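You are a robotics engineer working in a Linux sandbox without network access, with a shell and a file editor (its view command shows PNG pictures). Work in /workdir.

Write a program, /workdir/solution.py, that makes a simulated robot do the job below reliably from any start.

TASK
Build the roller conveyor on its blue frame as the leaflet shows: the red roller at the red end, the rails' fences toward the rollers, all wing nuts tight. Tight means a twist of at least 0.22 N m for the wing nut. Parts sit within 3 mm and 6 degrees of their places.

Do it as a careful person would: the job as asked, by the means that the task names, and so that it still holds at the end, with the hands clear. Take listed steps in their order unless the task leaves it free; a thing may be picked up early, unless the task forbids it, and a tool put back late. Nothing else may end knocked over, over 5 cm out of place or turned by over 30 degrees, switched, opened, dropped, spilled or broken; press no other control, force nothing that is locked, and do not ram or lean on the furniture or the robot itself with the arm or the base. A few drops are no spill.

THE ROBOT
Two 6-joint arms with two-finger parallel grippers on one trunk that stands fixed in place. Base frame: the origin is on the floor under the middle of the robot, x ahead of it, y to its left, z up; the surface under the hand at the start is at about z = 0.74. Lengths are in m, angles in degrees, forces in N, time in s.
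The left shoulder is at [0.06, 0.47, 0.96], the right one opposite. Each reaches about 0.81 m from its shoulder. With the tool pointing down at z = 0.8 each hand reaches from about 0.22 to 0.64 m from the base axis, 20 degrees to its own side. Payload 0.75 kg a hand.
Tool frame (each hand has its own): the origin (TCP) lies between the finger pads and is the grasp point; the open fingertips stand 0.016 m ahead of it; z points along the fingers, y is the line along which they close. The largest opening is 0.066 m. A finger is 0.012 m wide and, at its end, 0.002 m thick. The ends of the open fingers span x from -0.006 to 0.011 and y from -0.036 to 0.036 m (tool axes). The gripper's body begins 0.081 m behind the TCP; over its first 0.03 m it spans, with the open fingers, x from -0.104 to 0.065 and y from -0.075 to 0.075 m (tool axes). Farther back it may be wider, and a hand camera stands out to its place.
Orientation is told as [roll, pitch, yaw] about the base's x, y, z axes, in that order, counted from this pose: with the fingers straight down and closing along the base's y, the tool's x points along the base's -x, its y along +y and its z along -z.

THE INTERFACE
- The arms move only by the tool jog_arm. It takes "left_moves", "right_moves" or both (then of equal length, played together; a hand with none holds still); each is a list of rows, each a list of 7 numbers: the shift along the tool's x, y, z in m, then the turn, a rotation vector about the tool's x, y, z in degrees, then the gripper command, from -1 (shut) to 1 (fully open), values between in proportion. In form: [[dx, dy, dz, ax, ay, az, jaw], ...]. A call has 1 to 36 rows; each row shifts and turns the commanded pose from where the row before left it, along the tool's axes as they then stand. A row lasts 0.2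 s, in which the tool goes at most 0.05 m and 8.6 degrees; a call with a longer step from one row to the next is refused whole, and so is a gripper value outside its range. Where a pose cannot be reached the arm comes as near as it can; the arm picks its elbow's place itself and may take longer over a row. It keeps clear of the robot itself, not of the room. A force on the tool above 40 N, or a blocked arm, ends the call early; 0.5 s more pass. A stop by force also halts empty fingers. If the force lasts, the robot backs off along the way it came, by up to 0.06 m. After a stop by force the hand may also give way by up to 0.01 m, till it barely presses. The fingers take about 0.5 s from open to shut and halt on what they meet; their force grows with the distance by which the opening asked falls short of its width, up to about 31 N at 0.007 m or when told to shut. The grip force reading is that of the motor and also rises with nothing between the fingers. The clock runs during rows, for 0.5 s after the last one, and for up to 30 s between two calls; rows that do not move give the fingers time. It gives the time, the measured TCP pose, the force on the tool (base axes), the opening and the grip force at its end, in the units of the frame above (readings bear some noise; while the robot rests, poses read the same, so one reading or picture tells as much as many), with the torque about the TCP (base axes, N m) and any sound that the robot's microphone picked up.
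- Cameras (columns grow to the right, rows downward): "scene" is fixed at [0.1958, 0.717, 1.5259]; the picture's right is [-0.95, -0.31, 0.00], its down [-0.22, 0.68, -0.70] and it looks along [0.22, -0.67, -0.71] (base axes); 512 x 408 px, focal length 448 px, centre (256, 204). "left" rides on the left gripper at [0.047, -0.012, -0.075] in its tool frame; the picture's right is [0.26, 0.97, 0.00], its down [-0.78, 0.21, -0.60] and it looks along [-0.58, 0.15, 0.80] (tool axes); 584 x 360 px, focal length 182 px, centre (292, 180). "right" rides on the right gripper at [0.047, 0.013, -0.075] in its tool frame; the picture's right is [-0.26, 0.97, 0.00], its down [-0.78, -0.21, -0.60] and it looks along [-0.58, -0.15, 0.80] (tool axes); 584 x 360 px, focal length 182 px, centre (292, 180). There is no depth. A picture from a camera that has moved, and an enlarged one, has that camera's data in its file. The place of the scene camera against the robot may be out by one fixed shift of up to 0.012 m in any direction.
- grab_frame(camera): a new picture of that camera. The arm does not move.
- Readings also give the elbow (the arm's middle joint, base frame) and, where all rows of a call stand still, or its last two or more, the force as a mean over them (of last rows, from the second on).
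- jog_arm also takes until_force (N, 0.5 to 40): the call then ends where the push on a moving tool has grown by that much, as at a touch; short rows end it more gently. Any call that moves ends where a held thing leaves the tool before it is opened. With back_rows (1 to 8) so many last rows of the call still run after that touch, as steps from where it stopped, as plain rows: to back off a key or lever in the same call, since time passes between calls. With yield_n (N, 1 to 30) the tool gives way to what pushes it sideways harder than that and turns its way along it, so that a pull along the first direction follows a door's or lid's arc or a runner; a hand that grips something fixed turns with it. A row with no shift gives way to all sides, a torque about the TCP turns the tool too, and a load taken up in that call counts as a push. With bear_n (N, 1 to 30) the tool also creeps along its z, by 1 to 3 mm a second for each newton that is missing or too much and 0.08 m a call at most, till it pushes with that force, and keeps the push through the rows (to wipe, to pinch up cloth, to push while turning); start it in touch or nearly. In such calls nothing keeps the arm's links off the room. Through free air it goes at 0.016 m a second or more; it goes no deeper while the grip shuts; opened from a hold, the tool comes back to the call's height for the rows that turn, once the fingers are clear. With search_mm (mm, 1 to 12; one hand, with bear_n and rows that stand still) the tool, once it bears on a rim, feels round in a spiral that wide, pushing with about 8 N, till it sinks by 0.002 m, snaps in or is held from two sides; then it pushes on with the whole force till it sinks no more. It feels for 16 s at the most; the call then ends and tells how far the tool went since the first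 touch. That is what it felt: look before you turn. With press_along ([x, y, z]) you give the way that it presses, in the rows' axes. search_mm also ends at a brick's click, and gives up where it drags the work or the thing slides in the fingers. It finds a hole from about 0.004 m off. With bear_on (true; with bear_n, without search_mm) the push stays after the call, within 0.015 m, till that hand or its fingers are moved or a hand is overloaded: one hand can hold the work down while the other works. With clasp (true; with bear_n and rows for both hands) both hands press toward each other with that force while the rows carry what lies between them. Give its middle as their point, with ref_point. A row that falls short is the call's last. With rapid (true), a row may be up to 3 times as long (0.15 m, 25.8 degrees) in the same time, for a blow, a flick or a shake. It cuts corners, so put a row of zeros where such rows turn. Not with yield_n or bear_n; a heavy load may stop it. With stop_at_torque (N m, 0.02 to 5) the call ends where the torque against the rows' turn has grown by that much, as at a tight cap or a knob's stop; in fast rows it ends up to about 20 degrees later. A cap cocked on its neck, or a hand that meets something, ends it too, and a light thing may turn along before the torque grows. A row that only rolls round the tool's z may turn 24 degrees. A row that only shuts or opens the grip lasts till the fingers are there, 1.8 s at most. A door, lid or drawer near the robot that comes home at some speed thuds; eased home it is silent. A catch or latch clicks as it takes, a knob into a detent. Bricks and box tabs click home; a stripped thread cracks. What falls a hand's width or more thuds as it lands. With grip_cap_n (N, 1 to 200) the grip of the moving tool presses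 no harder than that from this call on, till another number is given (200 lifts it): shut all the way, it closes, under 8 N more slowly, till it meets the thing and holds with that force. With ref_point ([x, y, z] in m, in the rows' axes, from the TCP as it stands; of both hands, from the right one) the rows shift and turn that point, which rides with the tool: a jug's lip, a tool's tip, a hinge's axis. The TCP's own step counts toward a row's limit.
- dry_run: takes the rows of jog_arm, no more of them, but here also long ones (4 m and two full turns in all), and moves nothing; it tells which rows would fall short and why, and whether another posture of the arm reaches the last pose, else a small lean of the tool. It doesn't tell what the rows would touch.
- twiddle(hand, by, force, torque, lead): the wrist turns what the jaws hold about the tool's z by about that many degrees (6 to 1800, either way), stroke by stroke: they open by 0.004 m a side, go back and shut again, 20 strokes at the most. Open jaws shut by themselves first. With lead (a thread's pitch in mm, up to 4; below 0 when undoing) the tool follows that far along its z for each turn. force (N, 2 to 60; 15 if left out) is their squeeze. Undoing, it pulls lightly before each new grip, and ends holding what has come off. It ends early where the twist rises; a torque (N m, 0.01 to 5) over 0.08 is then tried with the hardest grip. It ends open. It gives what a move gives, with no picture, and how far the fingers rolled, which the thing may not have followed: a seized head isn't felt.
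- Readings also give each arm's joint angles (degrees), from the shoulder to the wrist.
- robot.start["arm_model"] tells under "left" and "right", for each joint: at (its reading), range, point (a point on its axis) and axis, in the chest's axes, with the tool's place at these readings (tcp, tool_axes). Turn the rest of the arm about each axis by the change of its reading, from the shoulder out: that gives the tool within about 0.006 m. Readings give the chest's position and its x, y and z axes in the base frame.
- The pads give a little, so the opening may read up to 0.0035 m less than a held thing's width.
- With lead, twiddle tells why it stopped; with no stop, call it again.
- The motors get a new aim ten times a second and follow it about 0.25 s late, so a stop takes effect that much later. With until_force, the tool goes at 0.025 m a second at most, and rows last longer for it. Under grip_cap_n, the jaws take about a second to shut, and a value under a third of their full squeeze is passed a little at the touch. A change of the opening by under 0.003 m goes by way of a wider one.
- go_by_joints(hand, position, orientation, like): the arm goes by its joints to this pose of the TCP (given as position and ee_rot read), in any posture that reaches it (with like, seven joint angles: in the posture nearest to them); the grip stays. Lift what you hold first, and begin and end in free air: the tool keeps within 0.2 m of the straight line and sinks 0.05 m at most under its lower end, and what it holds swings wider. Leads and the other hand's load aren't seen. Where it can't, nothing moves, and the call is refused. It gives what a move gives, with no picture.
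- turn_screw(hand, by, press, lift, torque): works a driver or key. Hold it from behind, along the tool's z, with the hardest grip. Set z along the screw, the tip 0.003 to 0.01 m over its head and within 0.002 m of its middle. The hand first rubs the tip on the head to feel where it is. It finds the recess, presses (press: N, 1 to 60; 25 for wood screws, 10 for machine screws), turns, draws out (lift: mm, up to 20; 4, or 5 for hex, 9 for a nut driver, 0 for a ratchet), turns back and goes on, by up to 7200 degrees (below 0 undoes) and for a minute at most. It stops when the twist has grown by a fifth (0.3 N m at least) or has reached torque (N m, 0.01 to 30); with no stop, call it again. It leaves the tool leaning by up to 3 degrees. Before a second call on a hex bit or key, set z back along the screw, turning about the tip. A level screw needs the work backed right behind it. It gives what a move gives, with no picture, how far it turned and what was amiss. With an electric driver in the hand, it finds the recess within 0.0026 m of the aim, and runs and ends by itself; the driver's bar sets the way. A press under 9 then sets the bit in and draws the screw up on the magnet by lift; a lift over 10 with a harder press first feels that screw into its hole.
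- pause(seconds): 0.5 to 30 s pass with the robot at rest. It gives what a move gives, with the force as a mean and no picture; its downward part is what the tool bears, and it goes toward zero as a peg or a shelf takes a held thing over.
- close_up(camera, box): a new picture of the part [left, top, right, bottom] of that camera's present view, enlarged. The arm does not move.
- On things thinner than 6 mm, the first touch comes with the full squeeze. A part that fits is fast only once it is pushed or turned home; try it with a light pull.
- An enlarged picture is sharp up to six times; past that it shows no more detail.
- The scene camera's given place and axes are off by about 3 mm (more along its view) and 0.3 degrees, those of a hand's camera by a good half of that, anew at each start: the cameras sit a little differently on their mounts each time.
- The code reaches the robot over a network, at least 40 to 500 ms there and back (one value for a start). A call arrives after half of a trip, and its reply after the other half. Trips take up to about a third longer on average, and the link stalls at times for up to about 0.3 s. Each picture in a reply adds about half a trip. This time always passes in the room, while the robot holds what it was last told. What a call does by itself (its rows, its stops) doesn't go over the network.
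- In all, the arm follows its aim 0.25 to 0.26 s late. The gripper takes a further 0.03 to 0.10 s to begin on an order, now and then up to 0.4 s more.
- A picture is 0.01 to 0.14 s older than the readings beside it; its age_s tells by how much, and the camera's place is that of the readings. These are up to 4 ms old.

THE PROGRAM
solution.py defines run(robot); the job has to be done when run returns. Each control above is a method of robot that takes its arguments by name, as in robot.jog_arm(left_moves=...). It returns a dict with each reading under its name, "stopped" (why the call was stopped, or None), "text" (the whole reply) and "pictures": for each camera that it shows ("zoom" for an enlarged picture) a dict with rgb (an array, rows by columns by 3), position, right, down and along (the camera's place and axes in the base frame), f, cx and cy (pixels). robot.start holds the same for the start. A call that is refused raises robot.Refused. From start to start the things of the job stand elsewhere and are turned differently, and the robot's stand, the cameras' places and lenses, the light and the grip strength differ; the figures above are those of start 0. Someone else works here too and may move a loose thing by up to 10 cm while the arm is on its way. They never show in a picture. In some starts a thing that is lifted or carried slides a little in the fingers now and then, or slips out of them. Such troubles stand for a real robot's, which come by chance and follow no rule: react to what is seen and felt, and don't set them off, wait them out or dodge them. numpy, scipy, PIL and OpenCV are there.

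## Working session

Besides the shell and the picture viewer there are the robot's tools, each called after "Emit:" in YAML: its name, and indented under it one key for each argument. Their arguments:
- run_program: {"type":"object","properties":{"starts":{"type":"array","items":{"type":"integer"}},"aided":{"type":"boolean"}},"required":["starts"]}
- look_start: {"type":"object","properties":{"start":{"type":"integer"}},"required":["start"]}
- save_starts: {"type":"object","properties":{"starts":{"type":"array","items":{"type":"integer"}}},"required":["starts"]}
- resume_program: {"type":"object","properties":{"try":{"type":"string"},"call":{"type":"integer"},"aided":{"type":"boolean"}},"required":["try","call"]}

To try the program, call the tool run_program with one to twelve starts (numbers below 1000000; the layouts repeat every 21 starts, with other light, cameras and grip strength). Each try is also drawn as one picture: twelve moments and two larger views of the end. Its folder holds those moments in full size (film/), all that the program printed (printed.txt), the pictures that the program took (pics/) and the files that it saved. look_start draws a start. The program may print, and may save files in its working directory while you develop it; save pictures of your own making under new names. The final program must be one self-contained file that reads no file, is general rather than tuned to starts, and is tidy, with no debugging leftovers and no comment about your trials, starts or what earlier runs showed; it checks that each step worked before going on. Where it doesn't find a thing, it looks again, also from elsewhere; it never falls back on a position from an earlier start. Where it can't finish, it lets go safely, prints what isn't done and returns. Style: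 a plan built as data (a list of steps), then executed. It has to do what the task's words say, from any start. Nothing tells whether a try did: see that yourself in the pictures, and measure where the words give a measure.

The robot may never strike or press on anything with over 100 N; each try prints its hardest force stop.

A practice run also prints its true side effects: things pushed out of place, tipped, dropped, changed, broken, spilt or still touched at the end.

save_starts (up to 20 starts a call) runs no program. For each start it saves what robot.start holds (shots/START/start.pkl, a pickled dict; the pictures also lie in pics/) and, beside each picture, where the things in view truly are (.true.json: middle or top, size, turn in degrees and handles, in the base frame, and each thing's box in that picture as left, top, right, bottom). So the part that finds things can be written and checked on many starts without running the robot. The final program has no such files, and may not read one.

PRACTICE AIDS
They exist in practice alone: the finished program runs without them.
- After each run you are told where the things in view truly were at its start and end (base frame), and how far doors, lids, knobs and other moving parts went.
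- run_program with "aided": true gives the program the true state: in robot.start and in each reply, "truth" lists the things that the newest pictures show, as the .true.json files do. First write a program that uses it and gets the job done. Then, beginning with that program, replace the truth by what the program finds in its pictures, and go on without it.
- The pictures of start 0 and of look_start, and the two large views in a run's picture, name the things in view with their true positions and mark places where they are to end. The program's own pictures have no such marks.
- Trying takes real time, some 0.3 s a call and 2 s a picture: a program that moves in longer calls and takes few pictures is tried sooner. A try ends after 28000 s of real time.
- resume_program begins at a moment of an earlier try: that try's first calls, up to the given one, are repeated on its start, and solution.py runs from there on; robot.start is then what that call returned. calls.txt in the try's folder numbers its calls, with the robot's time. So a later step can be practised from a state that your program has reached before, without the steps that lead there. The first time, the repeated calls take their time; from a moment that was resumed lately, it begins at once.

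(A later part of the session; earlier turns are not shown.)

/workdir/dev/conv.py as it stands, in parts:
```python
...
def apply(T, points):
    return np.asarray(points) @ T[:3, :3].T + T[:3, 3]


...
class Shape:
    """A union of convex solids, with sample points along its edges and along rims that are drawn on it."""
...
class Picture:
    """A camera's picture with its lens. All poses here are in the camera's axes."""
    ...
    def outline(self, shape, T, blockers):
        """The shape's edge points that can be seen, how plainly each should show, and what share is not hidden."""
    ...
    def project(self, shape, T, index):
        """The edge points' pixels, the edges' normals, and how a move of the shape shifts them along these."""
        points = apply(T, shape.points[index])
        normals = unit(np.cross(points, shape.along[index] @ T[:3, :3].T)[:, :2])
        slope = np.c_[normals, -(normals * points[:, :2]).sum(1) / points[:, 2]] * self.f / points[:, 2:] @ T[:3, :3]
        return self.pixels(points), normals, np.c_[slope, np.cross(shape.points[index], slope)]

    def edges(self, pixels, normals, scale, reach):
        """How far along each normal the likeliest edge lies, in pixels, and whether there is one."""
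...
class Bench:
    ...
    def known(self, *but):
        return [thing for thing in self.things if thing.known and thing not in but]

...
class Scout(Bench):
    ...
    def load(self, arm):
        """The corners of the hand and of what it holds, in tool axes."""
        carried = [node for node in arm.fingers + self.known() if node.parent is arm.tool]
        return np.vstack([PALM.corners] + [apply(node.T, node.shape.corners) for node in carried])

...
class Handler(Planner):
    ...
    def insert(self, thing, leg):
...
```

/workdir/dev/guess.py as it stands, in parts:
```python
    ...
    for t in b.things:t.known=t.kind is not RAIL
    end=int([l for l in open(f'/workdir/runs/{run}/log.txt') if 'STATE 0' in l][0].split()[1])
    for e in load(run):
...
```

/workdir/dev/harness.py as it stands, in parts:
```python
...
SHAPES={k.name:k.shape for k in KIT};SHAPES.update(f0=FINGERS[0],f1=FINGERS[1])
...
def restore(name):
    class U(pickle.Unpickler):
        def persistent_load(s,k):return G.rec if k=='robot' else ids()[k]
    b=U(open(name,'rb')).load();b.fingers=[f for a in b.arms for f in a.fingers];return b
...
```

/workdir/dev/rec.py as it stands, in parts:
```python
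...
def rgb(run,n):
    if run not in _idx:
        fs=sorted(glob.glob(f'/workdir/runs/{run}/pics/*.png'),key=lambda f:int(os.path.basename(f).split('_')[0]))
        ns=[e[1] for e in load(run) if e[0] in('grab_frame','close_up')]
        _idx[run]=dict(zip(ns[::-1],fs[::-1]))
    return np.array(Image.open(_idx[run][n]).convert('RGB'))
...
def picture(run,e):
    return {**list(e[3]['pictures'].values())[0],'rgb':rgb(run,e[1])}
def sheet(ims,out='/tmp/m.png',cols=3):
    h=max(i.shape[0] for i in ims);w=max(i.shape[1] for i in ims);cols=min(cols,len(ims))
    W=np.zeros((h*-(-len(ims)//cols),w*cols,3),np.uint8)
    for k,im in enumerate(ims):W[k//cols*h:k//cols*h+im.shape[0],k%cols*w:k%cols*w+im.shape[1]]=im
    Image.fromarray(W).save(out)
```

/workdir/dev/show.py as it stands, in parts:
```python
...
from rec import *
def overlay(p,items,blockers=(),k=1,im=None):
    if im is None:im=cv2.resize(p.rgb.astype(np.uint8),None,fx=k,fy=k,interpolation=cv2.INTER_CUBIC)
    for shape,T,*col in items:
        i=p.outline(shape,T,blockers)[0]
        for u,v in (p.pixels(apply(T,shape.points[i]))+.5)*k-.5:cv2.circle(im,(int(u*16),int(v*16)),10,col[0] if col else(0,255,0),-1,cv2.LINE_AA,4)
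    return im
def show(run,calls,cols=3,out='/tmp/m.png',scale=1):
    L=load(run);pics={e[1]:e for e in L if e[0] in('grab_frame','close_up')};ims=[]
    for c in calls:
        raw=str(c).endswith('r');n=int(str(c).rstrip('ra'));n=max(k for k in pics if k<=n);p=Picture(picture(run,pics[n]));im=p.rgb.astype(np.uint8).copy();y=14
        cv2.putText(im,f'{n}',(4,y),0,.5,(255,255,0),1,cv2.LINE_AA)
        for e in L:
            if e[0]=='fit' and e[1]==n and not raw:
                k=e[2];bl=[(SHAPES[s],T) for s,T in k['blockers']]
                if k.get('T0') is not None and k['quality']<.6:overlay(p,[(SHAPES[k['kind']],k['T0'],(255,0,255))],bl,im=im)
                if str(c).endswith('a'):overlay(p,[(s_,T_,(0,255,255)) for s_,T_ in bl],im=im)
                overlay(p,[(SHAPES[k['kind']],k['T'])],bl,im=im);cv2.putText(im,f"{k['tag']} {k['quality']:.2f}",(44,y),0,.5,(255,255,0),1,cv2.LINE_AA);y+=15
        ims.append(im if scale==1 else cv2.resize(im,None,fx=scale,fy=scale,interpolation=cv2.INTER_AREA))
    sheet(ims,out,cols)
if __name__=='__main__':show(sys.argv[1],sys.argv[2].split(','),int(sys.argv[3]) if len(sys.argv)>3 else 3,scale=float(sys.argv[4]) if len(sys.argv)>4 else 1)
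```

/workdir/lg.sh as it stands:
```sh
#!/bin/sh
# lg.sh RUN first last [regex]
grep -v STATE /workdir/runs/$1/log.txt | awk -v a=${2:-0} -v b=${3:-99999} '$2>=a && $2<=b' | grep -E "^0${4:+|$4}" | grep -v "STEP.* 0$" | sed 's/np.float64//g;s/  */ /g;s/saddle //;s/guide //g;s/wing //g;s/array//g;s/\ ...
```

Emit:
run_program:
  starts: [20,21,23,24,27,28,30,34,35,37,40,50]

```text
start 20: the program ran to its end; ended at 2694 s after 1600 calls; force stops 0; side effects: none; picture: runs/024_start20/film.png
truly, at the start (base frame, m): saddle bush middle [0.563, -0.299, 0.754], turned -90.0 degrees; saddle bush middle [0.479, -0.284, 0.754], turned -133.0 degrees; saddle bush middle [0.611, -0.263, 0.754], turned 14.0 degrees; saddle bush middle [0.385, -0.349, 0.754], turned 41.0 degrees; saddle bush middle [0.472, -0.369, 0.754], turned 150.0 degrees; saddle bush middle [0.657, -0.27, 0.754], turned 161.0 degrees; saddle bush middle [0.335, -0.2, 0.754], turned -125.0 degrees; saddle bush middle [0.327, -0.342, 0.754], turned 32.0 degrees; steel roller middle [0.45, 0.38, 0.775], turned -16.0 degrees; steel roller middle [0.657, 0.321, 0.775], turned -16.0 degrees; steel roller middle [0.588, 0.34, 0.775], turned -16.0 degrees; brake roller middle [0.519, 0.36, 0.775], turned -16.0 degrees; guide rail middle [0.422, 0.084, 0.755], turned -91.0 degrees; guide rail middle [0.369, 0.035, 0.755], turned -93.0 degrees; wing nut middle [0.4, -0.283, 0.75], turned -120.0 degrees; wing nut middle [0.441, -0.23, 0.75], turned -162.0 degrees
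truly, at the end (base frame, m): saddle bush middle [0.478, 0.128, 0.786], turned 89.0 degrees; saddle bush middle [0.473, -0.082, 0.786], turned 89.0 degrees; steel roller middle [0.545, -0.014, 0.789], turned 89.0 degrees; steel roller middle [0.549, 0.127, 0.789], turned -91.0 degrees; steel roller middle [0.549, 0.056, 0.789], turned -91.0 degrees; brake roller middle [0.545, -0.084, 0.789], turned -91.0 degrees; guide rail middle [0.469, 0.022, 0.815], turned 89.0 degrees; guide rail middle [0.623, 0.02, 0.815], turned -91.0 degrees; wing nut middle [0.619, -0.128, 0.814], turned -9.0 degrees; wing nut middle [0.467, -0.125, 0.814], turned 4.0 degrees; wing nut middle [0.473, 0.171, 0.814], turned -90.0 degrees; wing nut middle [0.625, 0.168, 0.814], turned 101.0 degrees; end disc middle [0.41, 0.495, 0.779], turned -90.0 degrees; ball bearing middle [0.41, 0.542, 0.775], turned -90.0 degrees; brass spacer middle [0.41, 0.596, 0.765], turned -90.0 degrees; bearing cradle middle [0.41, 0.55, 0.753], turned -90.0 degrees
Trying to set a saddle bush into its notch: the saddle bush is not where it was thought to be.
cpu 129 s, 194 MB

start 21: the program ran to its end; ended at 1963 s after 1388 calls; force stops 0; side effects: none; picture: runs/024_start21/film.png
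truly, at the start (base frame, m): saddle bush middle [0.43, -0.294, 0.754], turned 36.0 degrees; saddle bush middle [0.534, -0.198, 0.754], turned 50.0 degrees; saddle bush middle [0.479, -0.209, 0.754], turned 124.0 degrees; saddle bush middle [0.305, -0.125, 0.754], turned -143.0 degrees; saddle bush middle [0.518, -0.123, 0.754], turned -145.0 degrees; saddle bush middle [0.577, -0.262, 0.754], turned 82.0 degrees; saddle bush middle [0.351, -0.254, 0.754], turned 166.0 degrees; saddle bush middle [0.588, -0.139, 0.754], turned -17.0 degrees; steel roller middle [0.365, 0.336, 0.775], turned 6.0 degrees; steel roller middle [0.58, 0.359, 0.775], turned 6.0 degrees; steel roller middle [0.509, 0.351, 0.775], turned 6.0 degrees; brake roller middle [0.437, 0.343, 0.775], turned 6.0 degrees; guide rail middle [0.391, 0.053, 0.755], turned -90.0 degrees; guide rail middle [0.333, 0.07, 0.755], turned -86.0 degrees; wing nut middle [0.417, -0.184, 0.75], turned -162.0 degrees; wing nut middle [0.499, -0.278, 0.75], turned 4.0 degrees
truly, at the end (base frame, m): saddle bush middle [0.429, 0.035, 0.786], turned 91.0 degrees; saddle bush middle [0.567, 0.177, 0.786], turned 91.0 degrees; saddle bush middle [0.568, 0.107, 0.786], turned 91.0 degrees; saddle bush middle [0.57, -0.033, 0.786], turned -89.0 degrees; saddle bush middle [0.428, 0.105, 0.786], turned 91.0 degrees; saddle bush middle [0.427, 0.175, 0.786], turned -89.0 degrees; steel roller middle [0.499, 0.036, 0.789], turned 91.0 degrees; steel roller middle [0.497, 0.176, 0.789], turned 91.0 degrees; steel roller middle [0.497, 0.106, 0.789], turned 91.0 degrees; brake roller middle [0.498, -0.035, 0.789], turned 91.0 degrees; guide rail middle [0.423, 0.07, 0.815], turned 91.0 degrees; guide rail middle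 [0.574, 0.073, 0.815], turned -89.0 degrees; wing nut middle [0.424, -0.078, 0.814], turned 12.0 degrees; wing nut middle [0.573, 0.22, 0.814], turned -76.0 degrees; wing nut middle [0.576, -0.076, 0.814], turned 180.0 degrees; wing nut middle [0.421, 0.218, 0.814], turned -93.0 degrees
cpu 95 s, 192 MB

start 23: the program ran to its end; ended at 2728 s after 1464 calls; force stops 1, the hardest at 40 N; side effects: none; picture: runs/024_start23/film.png
truly, at the start (base frame, m): saddle bush middle [0.297, -0.15, 0.754], turned -104.0 degrees; saddle bush middle [0.604, -0.251, 0.754], turned -120.0 degrees; saddle bush middle [0.484, -0.296, 0.754], turned 52.0 degrees; saddle bush middle [0.353, -0.292, 0.754], turned -49.0 degrees; saddle bush middle [0.381, -0.169, 0.754], turned 122.0 degrees; saddle bush middle [0.655, -0.037, 0.754], turned -24.0 degrees; saddle bush middle [0.432, -0.223, 0.754], turned 13.0 degrees; saddle bush middle [0.286, -0.109, 0.754], turned -17.0 degrees; steel roller middle [0.335, 0.355, 0.775], turned -1.0 degrees; steel roller middle [0.551, 0.351, 0.775], turned -1.0 degrees; steel roller middle [0.479, 0.352, 0.775], turned -1.0 degrees; brake roller middle [0.407, 0.353, 0.775], turned -1.0 degrees; guide rail middle [0.375, 0.094, 0.755], turned -87.0 degrees; guide rail middle [0.308, 0.091, 0.755], turned -90.0 degrees; wing nut middle [0.317, -0.211, 0.75], turned 100.0 degrees; wing nut middle [0.457, -0.174, 0.75], turned -154.0 degrees
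truly, at the end (base frame, m): saddle bush middle [0.419, -0.033, 0.786], turned -92.0 degrees; saddle bush middle [0.424, 0.107, 0.786], turned -92.0 degrees; saddle bush middle [0.421, 0.037, 0.786], turned 88.0 degrees; saddle bush middle [0.427, 0.177, 0.786], turned -92.0 degrees; saddle bush middle [0.564, 0.102, 0.786], turned -92.0 degrees; saddle bush middle [0.558, -0.039, 0.786], turned 88.0 degrees; saddle bush middle [0.567, 0.171, 0.786], turned -92.0 degrees; steel roller middle [0.491, 0.034, 0.789], turned 88.0 degrees; steel roller middle [0.497, 0.174, 0.789], turned 88.0 degrees; steel roller middle [0.494, 0.105, 0.789], turned 88.0 degrees; brake roller middle [0.488, -0.036, 0.789], turned 87.0 degrees; guide rail middle [0.418, 0.072, 0.815], turned 88.0 degrees; guide rail middle [0.57, 0.066, 0.815], turned -92.0 degrees; wing nut middle [0.411, -0.075, 0.814], turned -169.0 degrees; wing nut middle [0.562, -0.082, 0.814], turned -6.0 degrees; wing nut middle [0.575, 0.214, 0.814], turned 95.0 degrees
Trying to bring the frame within reach: the guide rail is not where it was thought to be.
Trying to set a saddle bush into its notch: the right arm was stopped: stopped in row 4 (right hand): the force on the tool passed its limit at 40 N (the readings are from after the stop); the commanded pose is now the measured one.
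Trying to slide the conveyor back to where the frame stood: the frame is not where it was thought to be.
Trying to slide the conveyor back to where the frame stood: the frame is not where it was thought to be.
cpu 165 s, 201 MB

start 24: the program ran to its end; ended at 2293 s after 1507 calls; force stops 0; side effects: none; picture: runs/024_start24/film.png
truly, at the start (base frame, m): saddle bush middle [0.316, -0.148, 0.754], turned -66.0 degrees; saddle bush middle [0.411, -0.216, 0.754], turned 127.0 degrees; saddle bush middle [0.269, -0.16, 0.754], turned -175.0 degrees; saddle bush middle [0.602, -0.189, 0.754], turned 172.0 degrees; saddle bush middle [0.31, -0.326, 0.754], turned 165.0 degrees; saddle bush middle [0.532, -0.138, 0.754], turned 121.0 degrees; saddle bush middle [0.471, -0.239, 0.754], turned 114.0 degrees; saddle bush middle [0.645, -0.081, 0.754], turned -79.0 degrees; steel roller middle [0.305, 0.347, 0.775], turned -4.0 degrees; steel roller middle [0.52, 0.33, 0.775], turned -4.0 degrees; steel roller middle [0.448, 0.336, 0.775], turned -4.0 degrees; brake roller middle [0.377, 0.341, 0.775], turned -4.0 degrees; guide rail middle [0.376, 0.016, 0.755], turned -96.0 degrees; guide rail middle [0.297, 0.071, 0.755], turned -90.0 degrees; wing nut middle [0.4, -0.293, 0.75], turned 24.0 degrees; wing nut middle [0.35, -0.249, 0.75], turned -91.0 degrees
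truly, at the end (base frame, m): saddle bush middle [0.566, -0.035, 0.786], turned 89.0 degrees; saddle bush middle [0.429, 0.177, 0.786], turned 89.0 degrees; saddle bush middle [0.429, 0.107, 0.786], turned -91.0 degrees; saddle bush middle [0.569, 0.176, 0.786], turned 89.0 degrees; saddle bush middle [0.568, 0.106, 0.786], turned -91.0 degrees; steel roller middle [0.498, 0.036, 0.789], turned 89.0 degrees; steel roller middle [0.5, 0.177, 0.789], turned 90.0 degrees; steel roller middle [0.499, 0.106, 0.789], turned 89.0 degrees; brake roller middle [0.496, -0.034, 0.789], turned -91.0 degrees; guide rail middle [0.422, 0.072, 0.815], turned 89.0 degrees; guide rail middle [0.575, 0.07, 0.815], turned -91.0 degrees; wing nut middle [0.572, -0.077, 0.814], turned -178.0 degrees; wing nut middle [0.42, -0.075, 0.814], turned 12.0 degrees; wing nut middle [0.424, 0.221, 0.814], turned 96.0 degrees; wing nut middle [0.576, 0.219, 0.814], turned -77.0 degrees; end disc middle [0.36, 0.545, 0.779], turned -90.0 degrees
cpu 103 s, 194 MB

start 27: the program ran to its end; ended at 1999 s after 1417 calls; force stops 0; side effects: none; picture: runs/024_start27/film.png
truly, at the start (base frame, m): saddle bush middle [0.676, -0.267, 0.754], turned -146.0 degrees; saddle bush middle [0.316, -0.342, 0.754], turned 45.0 degrees; saddle bush middle [0.53, -0.375, 0.754], turned -111.0 degrees; saddle bush middle [0.649, -0.394, 0.754], turned 23.0 degrees; saddle bush middle [0.352, -0.269, 0.754], turned -106.0 degrees; saddle bush middle [0.667, -0.327, 0.754], turned -34.0 degrees; saddle bush middle [0.294, -0.297, 0.754], turned -127.0 degrees; saddle bush middle [0.571, -0.324, 0.754], turned 154.0 degrees; steel roller middle [0.416, 0.28, 0.775], turned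 13.0 degrees; steel roller middle [0.626, 0.33, 0.775], turned 13.0 degrees; steel roller middle [0.556, 0.314, 0.775], turned 13.0 degrees; brake roller middle [0.486, 0.297, 0.775], turned 13.0 degrees; guide rail middle [0.363, -0.067, 0.755], turned -89.0 degrees; guide rail middle [0.295, -0.001, 0.755], turned -92.0 degrees; wing nut middle [0.356, -0.361, 0.75], turned -93.0 degrees; wing nut middle [0.347, -0.415, 0.75], turned -17.0 degrees
truly, at the end (base frame, m): saddle bush middle [0.567, 0.005, 0.786], turned -90.0 degrees; saddle bush middle [0.427, -0.134, 0.786], turned 90.0 degrees; saddle bush middle [0.567, -0.065, 0.786], turned 90.0 degrees; saddle bush middle [0.428, 0.075, 0.786], turned 90.0 degrees; saddle bush middle [0.427, -0.065, 0.786], turned -90.0 degrees; steel roller middle [0.499, -0.064, 0.789], turned -90.0 degrees; steel roller middle [0.499, 0.075, 0.789], turned 90.0 degrees; steel roller middle [0.499, 0.005, 0.789], turned 90.0 degrees; brake roller middle [0.499, -0.134, 0.789], turned -90.0 degrees; guide rail middle [0.421, -0.029, 0.815], turned 90.0 degrees; guide rail middle [0.574, -0.03, 0.815], turned -90.0 degrees; wing nut middle [0.42, -0.177, 0.814], turned -1.0 degrees; wing nut middle [0.572, -0.178, 0.814], turned 164.0 degrees; wing nut middle [0.421, 0.119, 0.814], turned 78.0 degrees; wing nut middle [0.573, 0.118, 0.814], turned -88.0 degrees; ball bearing middle [0.36, 0.492, 0.775], turned -90.0 degrees
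Trying to set a saddle bush into its notch: the saddle bush is not where it was thought to be.
cpu 114 s, 194 MB

start 28: the program ran to its end; ended at 2397 s after 1491 calls; force stops 0; side effects: none; picture: runs/024_start28/film.png
truly, at the start (base frame, m): saddle bush middle [0.395, -0.308, 0.754], turned 45.0 degrees; saddle bush middle [0.487, -0.4, 0.754], turned -169.0 degrees; saddle bush middle [0.495, -0.256, 0.754], turned 135.0 degrees; saddle bush middle [0.628, -0.232, 0.754], turned -142.0 degrees; saddle bush middle [0.742, -0.311, 0.754], turned -97.0 degrees; saddle bush middle [0.334, -0.351, 0.754], turned 123.0 degrees; saddle bush middle [0.665, -0.316, 0.754], turned -84.0 degrees; steel roller middle [0.361, 0.231, 0.775], turned 4.0 degrees; steel roller middle [0.576, 0.246, 0.775], turned 4.0 degrees; steel roller middle [0.504, 0.241, 0.775], turned 4.0 degrees; brake roller middle [0.432, 0.236, 0.775], turned 4.0 degrees; guide rail middle [0.364, -0.102, 0.755], turned -91.0 degrees; guide rail middle [0.289, -0.004, 0.755], turned -89.0 degrees; wing nut middle [0.434, -0.424, 0.75], turned -31.0 degrees; wing nut middle [0.416, -0.263, 0.75], turned -20.0 degrees; wing nut middle [0.533, -0.334, 0.75], turned 115.0 degrees
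truly, at the end (base frame, m): saddle bush middle [0.425, -0.132, 0.786], turned -90.0 degrees; saddle bush middle [0.425, -0.063, 0.786], turned -90.0 degrees; saddle bush middle [0.563, 0.078, 0.786], turned -90.0 degrees; saddle bush middle [0.564, -0.062, 0.786], turned -90.0 degrees; saddle bush middle [0.424, 0.077, 0.786], turned -90.0 degrees; saddle bush middle [0.564, 0.008, 0.786], turned -90.0 degrees; steel roller middle [0.497, -0.063, 0.789], turned 90.0 degrees; steel roller middle [0.494, 0.078, 0.789], turned 90.0 degrees; steel roller middle [0.494, 0.007, 0.789], turned 90.0 degrees; brake roller middle [0.496, -0.132, 0.789], turned -90.0 degrees; guide rail middle [0.571, -0.027, 0.815], turned -90.0 degrees; guide rail middle [0.418, -0.028, 0.815], turned 90.0 degrees; wing nut middle [0.571, -0.175, 0.814], turned 165.0 degrees; wing nut middle [0.419, -0.176, 0.814], turned -179.0 degrees; wing nut middle [0.57, 0.121, 0.814], turned 91.0 degrees; wing nut middle [0.418, 0.12, 0.814], turned 73.0 degrees
Trying to bring the frame within reach: the guide rail is not where it was thought to be.
Trying to screw a wing nut tight at the red end: the wing nut has not taken the thread.
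Trying to slide the conveyor back to where the frame stood: the frame is not where it was thought to be.
Trying to slide the conveyor back to where the frame stood: the frame is not where it was thought to be.
cpu 140 s, 200 MB

start 30: the program ran to its end; ended at 2360 s after 1474 calls; force stops 0; side effects: none; picture: runs/024_start30/film.png
truly, at the start (base frame, m): saddle bush middle [0.376, -0.287, 0.754], turned -118.0 degrees; saddle bush middle [0.432, -0.402, 0.754], turned 3.0 degrees; saddle bush middle [0.485, -0.237, 0.754], turned -97.0 degrees; saddle bush middle [0.425, -0.337, 0.754], turned 121.0 degrees; saddle bush middle [0.367, -0.333, 0.754], turned 27.0 degrees; saddle bush middle [0.436, -0.234, 0.754], turned 140.0 degrees; saddle bush middle [0.342, -0.382, 0.754], turned 149.0 degrees; saddle bush middle [0.683, -0.238, 0.754], turned -9.0 degrees; steel roller middle [0.317, 0.258, 0.775], turned -2.0 degrees; steel roller middle [0.533, 0.252, 0.775], turned -2.0 degrees; steel roller middle [0.461, 0.254, 0.775], turned -2.0 degrees; brake roller middle [0.389, 0.256, 0.775], turned -2.0 degrees; guide rail middle [0.378, -0.023, 0.755], turned -86.0 degrees; guide rail middle [0.304, -0.11, 0.755], turned -90.0 degrees; wing nut middle [0.373, -0.229, 0.75], turned -57.0 degrees; wing nut middle [0.512, -0.4, 0.75], turned -27.0 degrees
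truly, at the end (base frame, m): saddle bush middle [0.426, -0.063, 0.786], turned -89.0 degrees; saddle bush middle [0.567, -0.131, 0.786], turned 90.0 degrees; saddle bush middle [0.425, 0.007, 0.786], turned -89.0 degrees; saddle bush middle [0.424, 0.077, 0.786], turned 91.0 degrees; saddle bush middle [0.427, -0.132, 0.786], turned 91.0 degrees; saddle bush middle [0.565, 0.009, 0.786], turned 91.0 degrees; saddle bush middle [0.566, -0.061, 0.786], turned 91.0 degrees; steel roller middle [0.495, -0.062, 0.789], turned -89.0 degrees; steel roller middle [0.493, 0.078, 0.789], turned 91.0 degrees; steel roller middle [0.495, 0.008, 0.789], turned 91.0 degrees; brake roller middle [0.496, -0.131, 0.789], turned -90.0 degrees; guide rail middle [0.42, -0.028, 0.815], turned 91.0 degrees; guide rail middle [0.572, -0.026, 0.815], turned -89.0 degrees; wing nut middle [0.421, -0.176, 0.814], turned -2.0 degrees; wing nut middle [0.573, -0.174, 0.814], turned 159.0 degrees; wing nut middle [0.418, 0.12, 0.814], turned 74.0 degrees
Trying to lay a steel roller into its bushes: the steel roller is not seen in the fingers.
Trying to lay a steel roller into its bushes: the steel roller is not seen in the fingers.
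cpu 97 s, 195 MB

start 34: the program ran to its end; ended at 2457 s after 1503 calls; force stops 0; side effects: none; picture: runs/024_start34/film.png
truly, at the start (base frame, m): saddle bush middle [0.467, -0.248, 0.754], turned -11.0 degrees; saddle bush middle [0.345, -0.306, 0.754], turned 122.0 degrees; saddle bush middle [0.639, -0.209, 0.754], turned -74.0 degrees; saddle bush middle [0.644, -0.11, 0.754], turned -78.0 degrees; saddle bush middle [0.544, -0.257, 0.754], turned 10.0 degrees; saddle bush middle [0.43, -0.347, 0.754], turned 81.0 degrees; saddle bush middle [0.356, -0.383, 0.754], turned -94.0 degrees; saddle bush middle [0.566, -0.362, 0.754], turned 91.0 degrees; steel roller middle [0.328, 0.258, 0.775], turned -4.0 degrees; steel roller middle [0.543, 0.241, 0.775], turned -4.0 degrees; steel roller middle [0.471, 0.247, 0.775], turned -4.0 degrees; brake roller middle [0.4, 0.252, 0.775], turned -4.0 degrees; guide rail middle [0.377, -0.008, 0.755], turned -96.0 degrees; guide rail middle [0.296, -0.054, 0.755], turned -89.0 degrees; wing nut middle [0.292, -0.314, 0.75], turned 89.0 degrees; wing nut middle [0.45, -0.403, 0.75], turned -35.0 degrees
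truly, at the end (base frame, m): saddle bush middle [0.567, 0.004, 0.786], turned 90.0 degrees; saddle bush middle [0.426, 0.075, 0.786], turned -90.0 degrees; saddle bush middle [0.427, -0.135, 0.786], turned 90.0 degrees; saddle bush middle [0.427, -0.065, 0.786], turned 90.0 degrees; saddle bush middle [0.567, -0.065, 0.786], turned 90.0 degrees; steel roller middle [0.499, -0.065, 0.789], turned -90.0 degrees; steel roller middle [0.497, 0.075, 0.789], turned 90.0 degrees; steel roller middle [0.499, 0.004, 0.789], turned 90.0 degrees; brake roller middle [0.498, -0.136, 0.789], turned -90.0 degrees; guide rail middle [0.573, -0.03, 0.815], turned -90.0 degrees; guide rail middle [0.42, -0.031, 0.815], turned 90.0 degrees; wing nut middle [0.573, -0.178, 0.814], turned 164.0 degrees; wing nut middle [0.421, -0.178, 0.814], turned 177.0 degrees; wing nut middle [0.572, 0.118, 0.814], turned -91.0 degrees; wing nut middle [0.42, 0.118, 0.814], turned -100.0 degrees; thumb nut middle [0.48, 0.508, 0.747], turned 90.0 degrees
Trying to set a saddle bush into its notch: the saddle bush is not where it was thought to be.
cpu 115 s, 191 MB

start 35: the program ran to its end; ended at 2239 s after 1380 calls; force stops 0; side effects: none; picture: runs/024_start35/film.png
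truly, at the start (base frame, m): saddle bush middle [0.715, -0.287, 0.754], turned -165.0 degrees; saddle bush middle [0.283, -0.335, 0.754], turned -58.0 degrees; saddle bush middle [0.592, -0.23, 0.754], turned 105.0 degrees; saddle bush middle [0.644, -0.223, 0.754], turned 28.0 degrees; saddle bush middle [0.429, -0.378, 0.754], turned 21.0 degrees; saddle bush middle [0.671, -0.357, 0.754], turned 59.0 degrees; saddle bush middle [0.345, -0.278, 0.754], turned -133.0 degrees; saddle bush middle [0.505, -0.376, 0.754], turned 46.0 degrees; steel roller middle [0.381, 0.231, 0.775], turned 8.0 degrees; steel roller middle [0.595, 0.262, 0.775], turned 8.0 degrees; steel roller middle [0.524, 0.252, 0.775], turned 8.0 degrees; brake roller middle [0.453, 0.241, 0.775], turned 8.0 degrees; guide rail middle [0.385, -0.081, 0.755], turned -88.0 degrees; guide rail middle [0.302, -0.044, 0.755], turned -84.0 degrees; wing nut middle [0.46, -0.299, 0.75], turned 30.0 degrees; wing nut middle [0.535, -0.303, 0.75], turned 66.0 degrees
truly, at the end (base frame, m): saddle bush middle [0.565, -0.064, 0.786], turned -88.0 degrees; saddle bush middle [0.562, 0.006, 0.786], turned 92.0 degrees; saddle bush middle [0.428, -0.139, 0.786], turned 92.0 degrees; saddle bush middle [0.421, 0.07, 0.786], turned 92.0 degrees; saddle bush middle [0.425, -0.069, 0.786], turned 92.0 degrees; steel roller middle [0.496, -0.067, 0.789], turned -88.0 degrees; steel roller middle [0.49, 0.073, 0.789], turned 92.0 degrees; steel roller middle [0.492, 0.003, 0.789], turned 92.0 degrees; brake roller middle [0.497, -0.137, 0.789], turned 92.0 degrees; guide rail middle [0.571, -0.028, 0.815], turned -88.0 degrees; guide rail middle [0.419, -0.035, 0.815], turned 92.0 degrees; wing nut middle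 [0.575, -0.177, 0.814], turned 166.0 degrees; wing nut middle [0.423, -0.182, 0.814], turned 180.0 degrees; wing nut middle [0.413, 0.114, 0.814], turned 79.0 degrees; wing nut middle [0.565, 0.119, 0.814], turned 92.0 degrees; ball bearing middle [0.36, 0.492, 0.775], turned -90.0 degrees
cpu 114 s, 193 MB

start 37: the program ran to its end; ended at 2579 s after 1493 calls; force stops 0; side effects: none; picture: runs/024_start37/film.png
truly, at the start (base frame, m): saddle bush middle [0.29, -0.111, 0.754], turned 20.0 degrees; saddle bush middle [0.536, -0.115, 0.754], turned 93.0 degrees; saddle bush middle [0.62, -0.124, 0.754], turned -58.0 degrees; saddle bush middle [0.528, -0.162, 0.754], turned 107.0 degrees; saddle bush middle [0.614, -0.206, 0.754], turned 73.0 degrees; saddle bush middle [0.443, -0.128, 0.754], turned -116.0 degrees; saddle bush middle [0.495, -0.105, 0.754], turned -148.0 degrees; saddle bush middle [0.352, -0.093, 0.754], turned 122.0 degrees; steel roller middle [0.378, 0.43, 0.775], turned 6.0 degrees; steel roller middle [0.593, 0.451, 0.775], turned 6.0 degrees; steel roller middle [0.522, 0.444, 0.775], turned 6.0 degrees; brake roller middle [0.45, 0.437, 0.775], turned 6.0 degrees; guide rail middle [0.365, 0.128, 0.755], turned -93.0 degrees; guide rail middle [0.298, 0.124, 0.755], turned -93.0 degrees; wing nut middle [0.354, -0.169, 0.75], turned -170.0 degrees; wing nut middle [0.496, -0.287, 0.75], turned -141.0 degrees
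truly, at the end (base frame, m): saddle bush middle [0.265, 0.161, 0.786], turned 88.0 degrees; saddle bush middle [0.405, 0.156, 0.786], turned -92.0 degrees; saddle bush middle [0.267, 0.231, 0.786], turned 88.0 degrees; saddle bush middle [0.263, 0.091, 0.786], turned -92.0 degrees; saddle bush middle [0.26, 0.021, 0.786], turned -92.0 degrees; steel roller middle [0.335, 0.089, 0.789], turned 88.0 degrees; steel roller middle [0.34, 0.228, 0.789], turned 88.0 degrees; steel roller middle [0.337, 0.158, 0.789], turned 88.0 degrees; brake roller middle [0.333, 0.019, 0.789], turned 88.0 degrees; guide rail middle [0.257, 0.126, 0.815], turned 88.0 degrees; guide rail middle [0.41, 0.121, 0.815], turned -92.0 degrees; wing nut middle [0.253, -0.022, 0.814], turned 19.0 degrees; wing nut middle [0.405, -0.026, 0.814], turned 2.0 degrees; wing nut middle [0.262, 0.274, 0.814], turned -80.0 degrees; wing nut middle [0.414, 0.269, 0.814], turned 109.0 degrees; conveyor frame middle [0.333, 0.124, 0.779], turned -92.0 degrees
Trying to lay a steel roller into its bushes: the left hand does not get to its place.
Trying to bring the red end within reach: the frame is not where it was thought to be.
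Trying to slide the conveyor back to where the frame stood: the frame's way cannot be cleared.
Trying to slide the conveyor back to where the frame stood: the frame's way cannot be cleared.
Trying to slide the conveyor back to where the frame stood: the frame's way cannot be cleared.
Trying to slide the conveyor back to where the frame stood: the frame's way cannot be cleared.
gave up at 23 slide the conveyor back to where the frame stood
cpu 102 s, 200 MB

start 40: the program ran to its end; ended at 2183 s after 1501 calls; force stops 0; side effects: none; picture: runs/024_start40/film.png
truly, at the start (base frame, m): saddle bush middle [0.492, -0.301, 0.754], turned -76.0 degrees; saddle bush middle [0.48, -0.189, 0.754], turned -65.0 degrees; saddle bush middle [0.537, -0.295, 0.754], turned -89.0 degrees; saddle bush middle [0.589, -0.264, 0.754], turned 34.0 degrees; saddle bush middle [0.447, -0.384, 0.754], turned -52.0 degrees; saddle bush middle [0.607, -0.176, 0.754], turned 173.0 degrees; saddle bush middle [0.367, -0.243, 0.754], turned -165.0 degrees; saddle bush middle [0.635, -0.343, 0.754], turned 119.0 degrees; steel roller middle [0.418, 0.324, 0.775], turned 0.0 degrees; steel roller middle [0.634, 0.325, 0.775], turned 0.0 degrees; steel roller middle [0.562, 0.325, 0.775], turned 0.0 degrees; brake roller middle [0.49, 0.325, 0.775], turned 0.0 degrees; guide rail middle [0.429, 0.064, 0.755], turned -91.0 degrees; guide rail middle [0.345, 0.03, 0.755], turned -91.0 degrees; wing nut middle [0.343, -0.347, 0.75], turned 172.0 degrees; wing nut middle [0.436, -0.143, 0.75], turned 78.0 degrees
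truly, at the end (base frame, m): saddle bush middle [0.615, 0.047, 0.786], turned -93.0 degrees; saddle bush middle [0.611, -0.023, 0.786], turned 86.0 degrees; saddle bush middle [0.606, -0.092, 0.786], turned 87.0 degrees; saddle bush middle [0.619, 0.117, 0.786], turned -93.0 degrees; saddle bush middle [0.468, -0.084, 0.786], turned -93.0 degrees; steel roller middle [0.542, -0.019, 0.789], turned 86.0 degrees; steel roller middle [0.55, 0.121, 0.789], turned 87.0 degrees; steel roller middle [0.545, 0.051, 0.789], turned 87.0 degrees; brake roller middle [0.536, -0.088, 0.789], turned 87.0 degrees; guide rail middle [0.468, 0.022, 0.815], turned 86.0 degrees; guide rail middle [0.619, 0.012, 0.815], turned -94.0 degrees; wing nut middle [0.61, -0.136, 0.814], turned -15.0 degrees; wing nut middle [0.459, -0.126, 0.814], turned -1.0 degrees; wing nut middle [0.628, 0.16, 0.814], turned -81.0 degrees; wing nut middle [0.476, 0.169, 0.814], turned 86.0 degrees; roller cradle middle [0.524, 0.325, 0.752], turned -90.0 degrees
Trying to screw a wing nut tight at the blue end: the wing nut has not taken the thread.
Trying to screw a wing nut tight at the red end: the wing nut is not where it was thought to be.
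cpu 107 s, 193 MB

start 50: the program ran to its end; ended at 1804 s after 949 calls; force stops 0; side effects: none; picture: runs/024_start50/film.png
truly, at the start (base frame, m): saddle bush middle [0.504, -0.032, 0.754], turned -68.0 degrees; saddle bush middle [0.409, -0.045, 0.754], turned -23.0 degrees; saddle bush middle [0.571, -0.064, 0.754], turned 125.0 degrees; saddle bush middle [0.321, -0.183, 0.754], turned 159.0 degrees; saddle bush middle [0.295, -0.234, 0.754], turned -84.0 degrees; saddle bush middle [0.469, -0.218, 0.754], turned 129.0 degrees; saddle bush middle [0.586, 0.136, 0.754], turned -90.0 degrees; saddle bush middle [0.475, -0.175, 0.754], turned -180.0 degrees; steel roller middle [0.282, 0.435, 0.775], turned 4.0 degrees; steel roller middle [0.498, 0.449, 0.775], turned 4.0 degrees; steel roller middle [0.426, 0.444, 0.775], turned 4.0 degrees; brake roller middle [0.354, 0.44, 0.775], turned 4.0 degrees; guide rail middle [0.326, 0.112, 0.755], turned -89.0 degrees; guide rail middle [0.257, 0.11, 0.755], turned 90.0 degrees; wing nut middle [0.369, -0.109, 0.75], turned 157.0 degrees; wing nut middle [0.489, -0.076, 0.75], turned 178.0 degrees
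truly, at the end (base frame, m): saddle bush middle [0.445, 0.135, 0.786], turned -91.0 degrees; saddle bush middle [0.444, 0.065, 0.786], turned -92.0 degrees; saddle bush middle [0.307, 0.209, 0.786], turned 88.0 degrees; saddle bush middle [0.447, 0.205, 0.786], turned -92.0 degrees; saddle bush middle [0.31, 0.279, 0.786], turned -92.0 degrees; saddle bush middle [0.45, 0.276, 0.786], turned -92.0 degrees; saddle bush middle [0.305, 0.139, 0.786], turned 88.0 degrees; saddle bush middle [0.303, 0.069, 0.786], turned -92.0 degrees; steel roller middle [0.375, 0.138, 0.789], turned 88.0 degrees; steel roller middle [0.38, 0.277, 0.789], turned 89.0 degrees; steel roller middle [0.378, 0.207, 0.789], turned 88.0 degrees; brake roller middle [0.373, 0.067, 0.789], turned 88.0 degrees; guide rail middle [0.454, 0.17, 0.815], turned -92.0 degrees; guide rail middle [0.257, 0.11, 0.755], turned 90.0 degrees; wing nut middle [0.369, -0.109, 0.75], turned 157.0 degrees; wing nut middle [0.306, -0.027, 0.75], turned -88.0 degrees
Trying to find the frame and the parts: the frame is not found.
Trying to put a guide rail over its studs: no guide rail can be brought to its place.
Trying to put a guide rail over its studs: no guide rail can be brought to its place.
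Trying to put a guide rail over its studs: no guide rail can be brought to its place.
Trying to put a guide rail over its studs: no guide rail can be brought to its place.
gave up at 16 put a guide rail over its studs
cpu 551 s, 200 MB
```

```bash
cd /workdir; ./lg.sh 024_start50 0 130 "see frame|match" | head -50; ./lg.sh 024_start50 130 999 | grep -E "draw|rail|slide|frame at|TROUB"
```

```text
3 7s match [477 -111] 0.29
3 7s see frame q 0.22 sh 0.96 chi 3 [-4 -3.9 0.3] [2.3 -0.3 -1 ]
3 7s match [477 -111] 0.29
3 7s see frame q 0.22 sh 0.96 chi 3 [-4 -3.9 0.3] [2.3 -0.3 -1 ]
5 12s match [540 -111] 0.22
5 12s see frame q 0.18 sh 0.70 chi 2 [2.3 0.1 0.5] [1.6 0 2 ]
5 12s match [540 -111] 0.22
5 12s see frame q 0.18 sh 0.70 chi 2 [2.3 0.1 0.5] [1.6 0 2 ]
7 18s match [507 -111] 0.23
7 18s see frame q 0.21 sh 0.71 chi 2 [3.2 -0.4 -3 ] [-1.4 -1.2 -2.3]
7 18s match [507 -111] 0.23
7 18s see frame q 0.21 sh 0.71 chi 2 [3.2 -0.4 -3 ] [-1.4 -1.2 -2.3]
9 23s match [480 -111] 0.29
9 23s see frame q 0.25 sh 0.99 chi 6 [-5.9 1.5 0.4] [-3.1 1.2 -2.5]
9 23s match [480 -111] 0.29
9 23s see frame q 0.25 sh 0.99 chi 6 [-5.9 1.5 0.4] [-3.1 1.2 -2.5]
11 27s match [546 -111] 0.21
11 27s see frame q 0.23 sh 0.82 chi 3 [4.6 0.8 -16.6] [-0.9 -1.4 -0.2]
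11 27s match [546 -111] 0.21
11 27s see frame q 0.23 sh 0.82 chi 3 [4.6 0.8 -16.6] [-0.9 -1.4 -0.2]
21 47s TROUBLE the frame is not found
21 47s STEP 0 find the frame and the parts 1
31 70s match [516 -111] 0.23
31 70s see frame q 0.20 sh 0.81 chi 3 [-6.6 1 9 ] [0.4 1.2 1.4]
31 70s match [516 -111] 0.23
31 70s see frame q 0.20 sh 0.81 chi 3 [-6.6 1 9 ] [0.4 1.2 1.4]
45 96s match [480 183] 0.27
45 96s see frame q 0.73 sh 0.49 chi 16 [-15.8 4.1 11.5] [3.3 -0.6 -2.6]
45 96s match [480 183] 0.27
45 96s see frame q 0.73 sh 0.49 chi 16 [-15.8 4.1 11.5] [3.3 -0.6 -2.6]
48 108s match [465 168] 0.43
48 108s see frame q 0.71 sh 0.65 chi 7 [2.9 9 6 ] [0.4 -3.1 1.8]
50 111s see frame q 0.63 sh 0.59 chi 5 [-12.3 -14 -4 ] [-1.4 1 -0.4]
50 111s match [480 21] 0.54
51 111s match [552 3] 0.29
52 111s match [399 33] 0.23
53 111s match [633 96] 0.45
54 111s match [474 -69] 0.27
55 111s match [606 48] 0.26
56 111s match [498 6] 0.24
57 111s match [600 87] 0.23
58 111s match [489 -39] 0.89
59 111s match [483 -135] 0.89
60 111s match [471 -78] 0.85
61 111s match [555 -66] 0.81
62 111s match [579 -171] 0.67
63 111s match [447 291] 0.62
64 111s match [570 12] 0.59
64 111s match [657 51] 0.58
65 111s match [579 123] 0.53
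316 829s draw -80 strain [0.05] [inf] [('rail', ([319., 111]), ([570., 360]))]
316 829s pick rail [319 111 0] left cost 0.07 lean 0 w 3 to [570 360 0]
335 870s slide -80 [((0.264247294416462), ([-0 , -0.98, -0.18, 0 , 0.18, -0.98])), ((0.06504221920415906), ([0.01, 1 , 0 , 0 , 0 , -1 ]))]
389 948s frame at [370.37 170.74 -0.03 0.28 0.11 -1.66]
908 1737s pick rail [572 358 0] left cost 0.08 lean 0 w 3 to [446 168 60]
943 1785s fitted rail [0.05 -0.49 1.43 0.05 -0.16 0.06]
943 1785s draw 0 strain [0.02] [0] []
943 1785s draw 0 strain [0.02] [0] []
943 1785s draw 0 strain [0.02] [0] []
943 1785s draw 0 strain [0.02] [0] []
943 1785s draw 0 strain [0.02] [0] []
943 1785s TROUBLE no rail can be brought to its place
943 1785s STEP 16 put a rail over its studs 1
945 1793s draw 0 strain [0.02] [0] []
945 1793s draw 0 strain [0.02] [0] []
945 1793s draw 0 strain [0.02] [0] []
945 1793s draw 0 strain [0.02] [0] []
945 1793s draw 0 strain [0.02] [0] []
945 1793s TROUBLE no rail can be brought to its place
945 1793s STEP 16 put a rail over its studs 2
947 1799s draw 0 strain [0.02] [0] []
947 1799s draw 0 strain [0.02] [0] []
947 1799s draw 0 strain [0.02] [0] []
947 1799s draw 0 strain [0.02] [0] []
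947 1799s draw 0 strain [0.02] [0] []
947 1799s TROUBLE no rail can be brought to its place
947 1799s STEP 16 put a rail over its studs 3
949 1804s draw 0 strain [0.02] [0] []
949 1804s draw 0 strain [0.02] [0] []
949 1804s draw 0 strain [0.02] [0] []
949 1804s draw 0 strain [0.02] [0] []
949 1804s draw 0 strain [0.02] [0] []
949 1804s TROUBLE no rail can be brought to its place
```

```bash
cd /workdir && for r in 23 28 37; do ./lg.sh 024_start$r 0 9999 "see|gripped" | grep -B4 -A3 "TROUBLE the frame is not" | cut -c1-110; echo; done
```

```text
1317 2381s tight 10 63.87
1317 2381s slide 118.95 [((0.6431093003984205), ([0.06, 0.98, 0.18, 0.01, 0.18, -0.98])), ((0.3151979045051830
1319 2385s see frame q 0.45 sh 0.28 chi 1 [0.1 -0.7 0.4] [-0.1 -0.1 0.1]
1319 2385s see frame q 0.47 sh 0.28 chi 1 [0 -0.9 0.4] [-0.1 -0.1 0.1]
1319 2385s TROUBLE the frame is not where it was thought to be
1319 2385s STEP 23 slide the conveyor back to where the frame stood 1
1322 2397s see frame q 0.42 sh 0.73 chi 2 [-2.7 2.5 0.4] [0 0 -1.7]
1322 2397s see frame q 0.42 sh 0.73 chi 2 [-2.7 2.5 0.4] [0 0 -1.7]
--
1352 2485s see frame q 0.52 sh 0.25 chi 0 [-0.1 -0 0 ] [-0 0.1 0 ]
1355 2490s gripped 2.30 33.00
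1357 2496s see frame q 0.37 sh 0.27 chi 1 [0.4 -0.4 -0 ] [0 -0.1 0.2]
1357 2496s see frame q 0.51 sh 0.27 chi 0 [-0.1 -1 -0.3] [-0.1 0.1 0.5]
1359 2502s TROUBLE the frame is not where it was thought to be
1359 2502s STEP 23 slide the conveyor back to where the frame stood 2
1362 2512s see frame q 0.42 sh 0.75 chi 3 [0.5 -5.9 -0 ] [0.1 -0.1 -1.8]
1362 2512s see frame q 0.42 sh 0.75 chi 3 [0.5 -5.9 -0 ] [0.1 -0.1 -1.8]

1385 2200s tight 10 63.24
1385 2200s slide 118.46 [((0.35151787154631986), ([-0., 1., -0., 0., -0., -1])), ((0.4192788094538809), ([0 , 
1387 2203s see frame q 0.47 sh 0.31 chi 1 [-0.7 0.3 0.2] [0.1 0.1 0.1]
1387 2203s see frame q 0.45 sh 0.31 chi 0 [-0.8 0.3 0.2] [0.1 0.1 0.1]
1387 2203s TROUBLE the frame is not where it was thought to be
1387 2203s STEP 23 slide the conveyor back to where the frame stood 1
1390 2211s see frame q 0.39 sh 0.64 chi 8 [-3.3 -10.3 0.5] [-0.1 0 2.1]
1390 2211s see frame q 0.39 sh 0.64 chi 8 [-3.3 -10.3 0.5] [-0.1 0 2.1]
--
1396 2231s see frame q 0.80 sh 0.62 chi 10 [-5.7 0.1 -0.3] [0 0 -5.5]
1396 2231s slide 118.23 [((0.3479329080023142), ([-0.01, 1 , 0 , -0 , 0 , -1 ])), ((0.417773371106112), ([0.01
1398 2238s see frame q 0.43 sh 0.32 chi 2 [-1.1 0.6 0.2] [0 0 -0.1]
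1398 2238s see frame q 0.41 sh 0.32 chi 0 [-1.1 0.6 0.2] [0 0 -0.1]
1398 2238s TROUBLE the frame is not where it was thought to be
1398 2238s STEP 23 slide the conveyor back to where the frame stood 2
1401 2246s see frame q 0.45 sh 0.66 chi 4 [-0.1 -7.5 0.4] [-0.1 0 2.3]
1401 2246s see frame q 0.45 sh 0.66 chi 4 [-0.1 -7.5 0.4] [-0.1 0 2.3]

1156 1992s see frame q 0.74 sh 0.27 chi 1 [0.2 0.2 0.2] [0 0 0]
1157 1994s gripped 2.30 23.20
1159 2001s see frame q 0.51 sh 0.36 chi 6 [-1.4 -0.4 0.6] [-0.3 0.1 0.2]
1159 2001s see frame q 0.50 sh 0.36 chi 5 [-1.4 -0.5 0.5] [-0.4 0.1 0.2]
1161 2006s TROUBLE the frame is not where it was thought to be
1161 2006s STEP 20 bring the red end within reach 1
1164 2018s see frame q 0.71 sh 0.64 chi 7 [-7.1 -4.5 -0.1] [0.1 -0.1 -3.5]
1164 2018s draw -120 strain [0.3] [0] []
```

```bash
cd /workdir && export OMP_NUM_THREADS=1 && cat > dev/multi.py <<'EOF'
"""multi.py scale cols RUN:calls ..."""
import sys;sys.path.insert(0,'/workdir/dev')
from show import *
ims=[]
for a in sys.argv[3:]:
    r,c=a.split(':')
    for k in c.split(','):show(r,[k],1,'/tmp/a.png',float(sys.argv[1]));ims.append(np.array(Image.open('/tmp/a.png')))
sheet(ims,cols=int(sys.argv[2]))
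EOF
python dev/multi.py .85 3 024_start23:1319a,1322a 024_start28:1387a,1390a 024_start37:1159a 024_start50:3r
```

```text
(no output)
```

View /tmp/m.png

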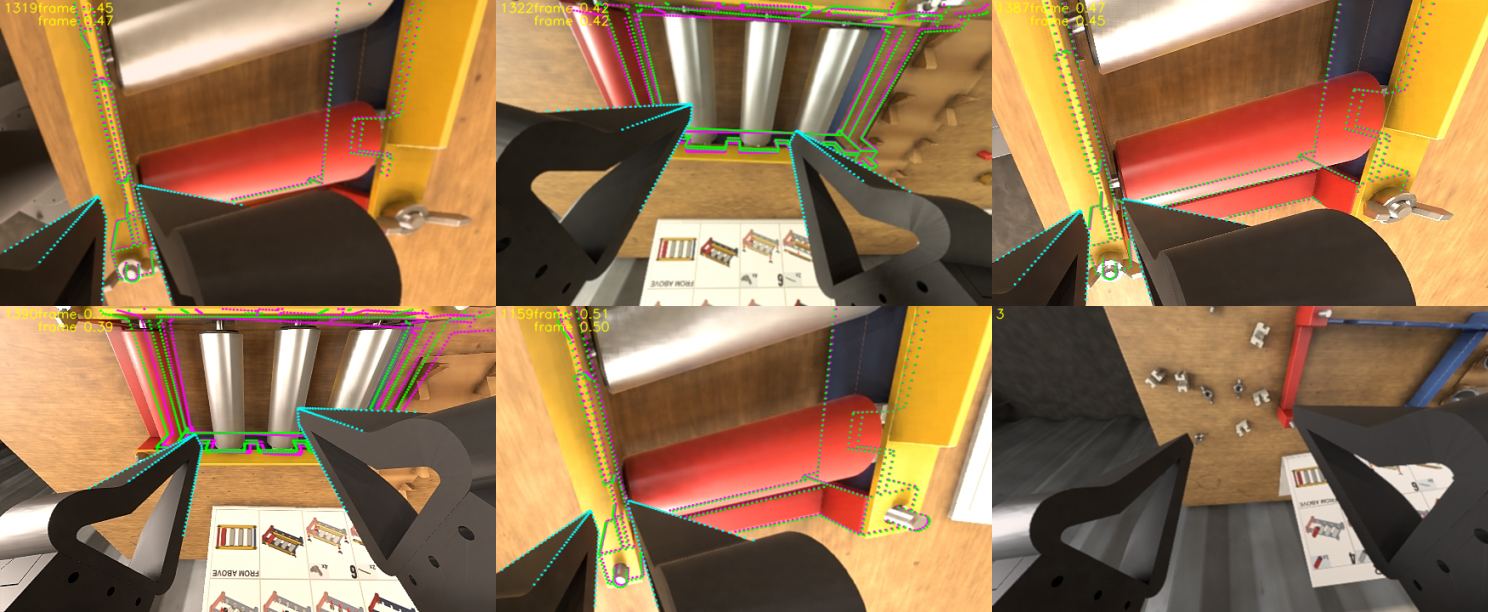

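```bash
cd /workdir && export OMP_NUM_THREADS=1 && cat > dev/asm.py <<'EOF'
"""asm.py RUN:call ... : inliers of the loaded frame"""
import sys;sys.path.insert(0,'/workdir/dev')
from show import *
import re
def state_before(run,n):
    S=[(int(l.split()[1]),l.split()[4]) for l in open(f'/workdir/runs/{run}/log.txt') if ' STATE ' in l]
    c,t=[s for s in S if s[0]<=n][-1];return restore(f'/workdir/runs/{run}/state_{t}{c if t=="held" else ""}.pkl')
def assembly(b,**k):
    parts=[t for t in b.known() if t.parent is b.frame and t.kind is not NUT]
    return Shape(FRAME.shape.solids+[apply(p.T,s) for p in parts for s in p.shape.solids],4,**k)
def inliers(p,sh,T,bl,k=1.25):
    i,pl,share=p.outline(sh,T,bl);px,nr,J=p.project(sh,T,i);off,f=p.edges(px,nr,1,2);tol=0.7+sh.rounding*p.f/apply(T,sh.points[i])[:,2]
    im=cv2.resize(p.rgb.astype(np.uint8),None,fx=k,fy=k,interpolation=cv2.INTER_CUBIC)
    for (u,v),ok,fo in zip((px+.5)*k-.5,f&(abs(off)<tol),f):cv2.circle(im,(int(u*16),int(v*16)),14,(0,255,0) if ok else (255,0,255) if fo else (0,200,255),-1,cv2.LINE_AA,4)
    return im
if __name__=='__main__':
    ims=[]
    for a in sys.argv[1:]:
        run,n=a.split(':');n=int(n);L=load(run)
        p=Picture(picture(run,[e for e in L if e[1]==n and e[0] in('grab_frame','close_up')][0]));k=[e for e in L if e[1]==n and e[0]=='fit'][-1][2]
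        ims.append(inliers(p,assembly(state_before(run,n)) if k['kind']=='frame' else SHAPES[k['kind']],k['T'],[(SHAPES[s],T) for s,T in k['blockers']]))
    sheet(ims,cols=2)
EOF
./lg.sh 024_start30 0 9999 "see|gripped" | grep -B5 "TROUBLE" | cut -c1-110; python dev/asm.py 024_start23:1319 024_start28:1387
```

```text
625 1006s see frame q 0.81 sh 0.23 chi 3 [-0.4 -1.3 0.6] [0.1 0.1 -0.2]
627 1008s see red roller q 0.53 sh 0.68 chi 1 [-0.1 0 0.2] [0 -0.7 0.4]
628 1008s see frame q 0.78 sh 0.22 chi 1 [-0.2 0.1 0 ] [0.1 0.1 -0.1]
645 1033s see red roller q 0.15 sh 0.68 chi 0 [0 0 -0.1] [-0 -0.4 -0.1]
645 1033s see red roller q 0.50 sh 0.74 chi 7 [1.4 0.4 -1.4] [-0.1 -25.5 1.4]
645 1033s TROUBLE the steel roller is not seen in the fingers
--
704 1124s BLOCKED [4.57 -0.51 -19.51]
706 1126s see red roller q 0.58 sh 0.77 chi 0 [0 0 0.1] [0.3 -0.4 0 ]
707 1126s see frame q 0.67 sh 0.24 chi 0 [-0.3 -0.1 -0 ] [0 0 0.1]
712 1132s see red roller q 0.17 sh 0.76 chi 0 [0 0 0.1] [0.4 -0.5 0.3]
712 1132s see red roller q 0.47 sh 0.80 chi 2 [1.2 -0.6 2.2] [-0.6 -8.4 -0.4]
712 1132s TROUBLE the steel roller is not seen in the fingers
```

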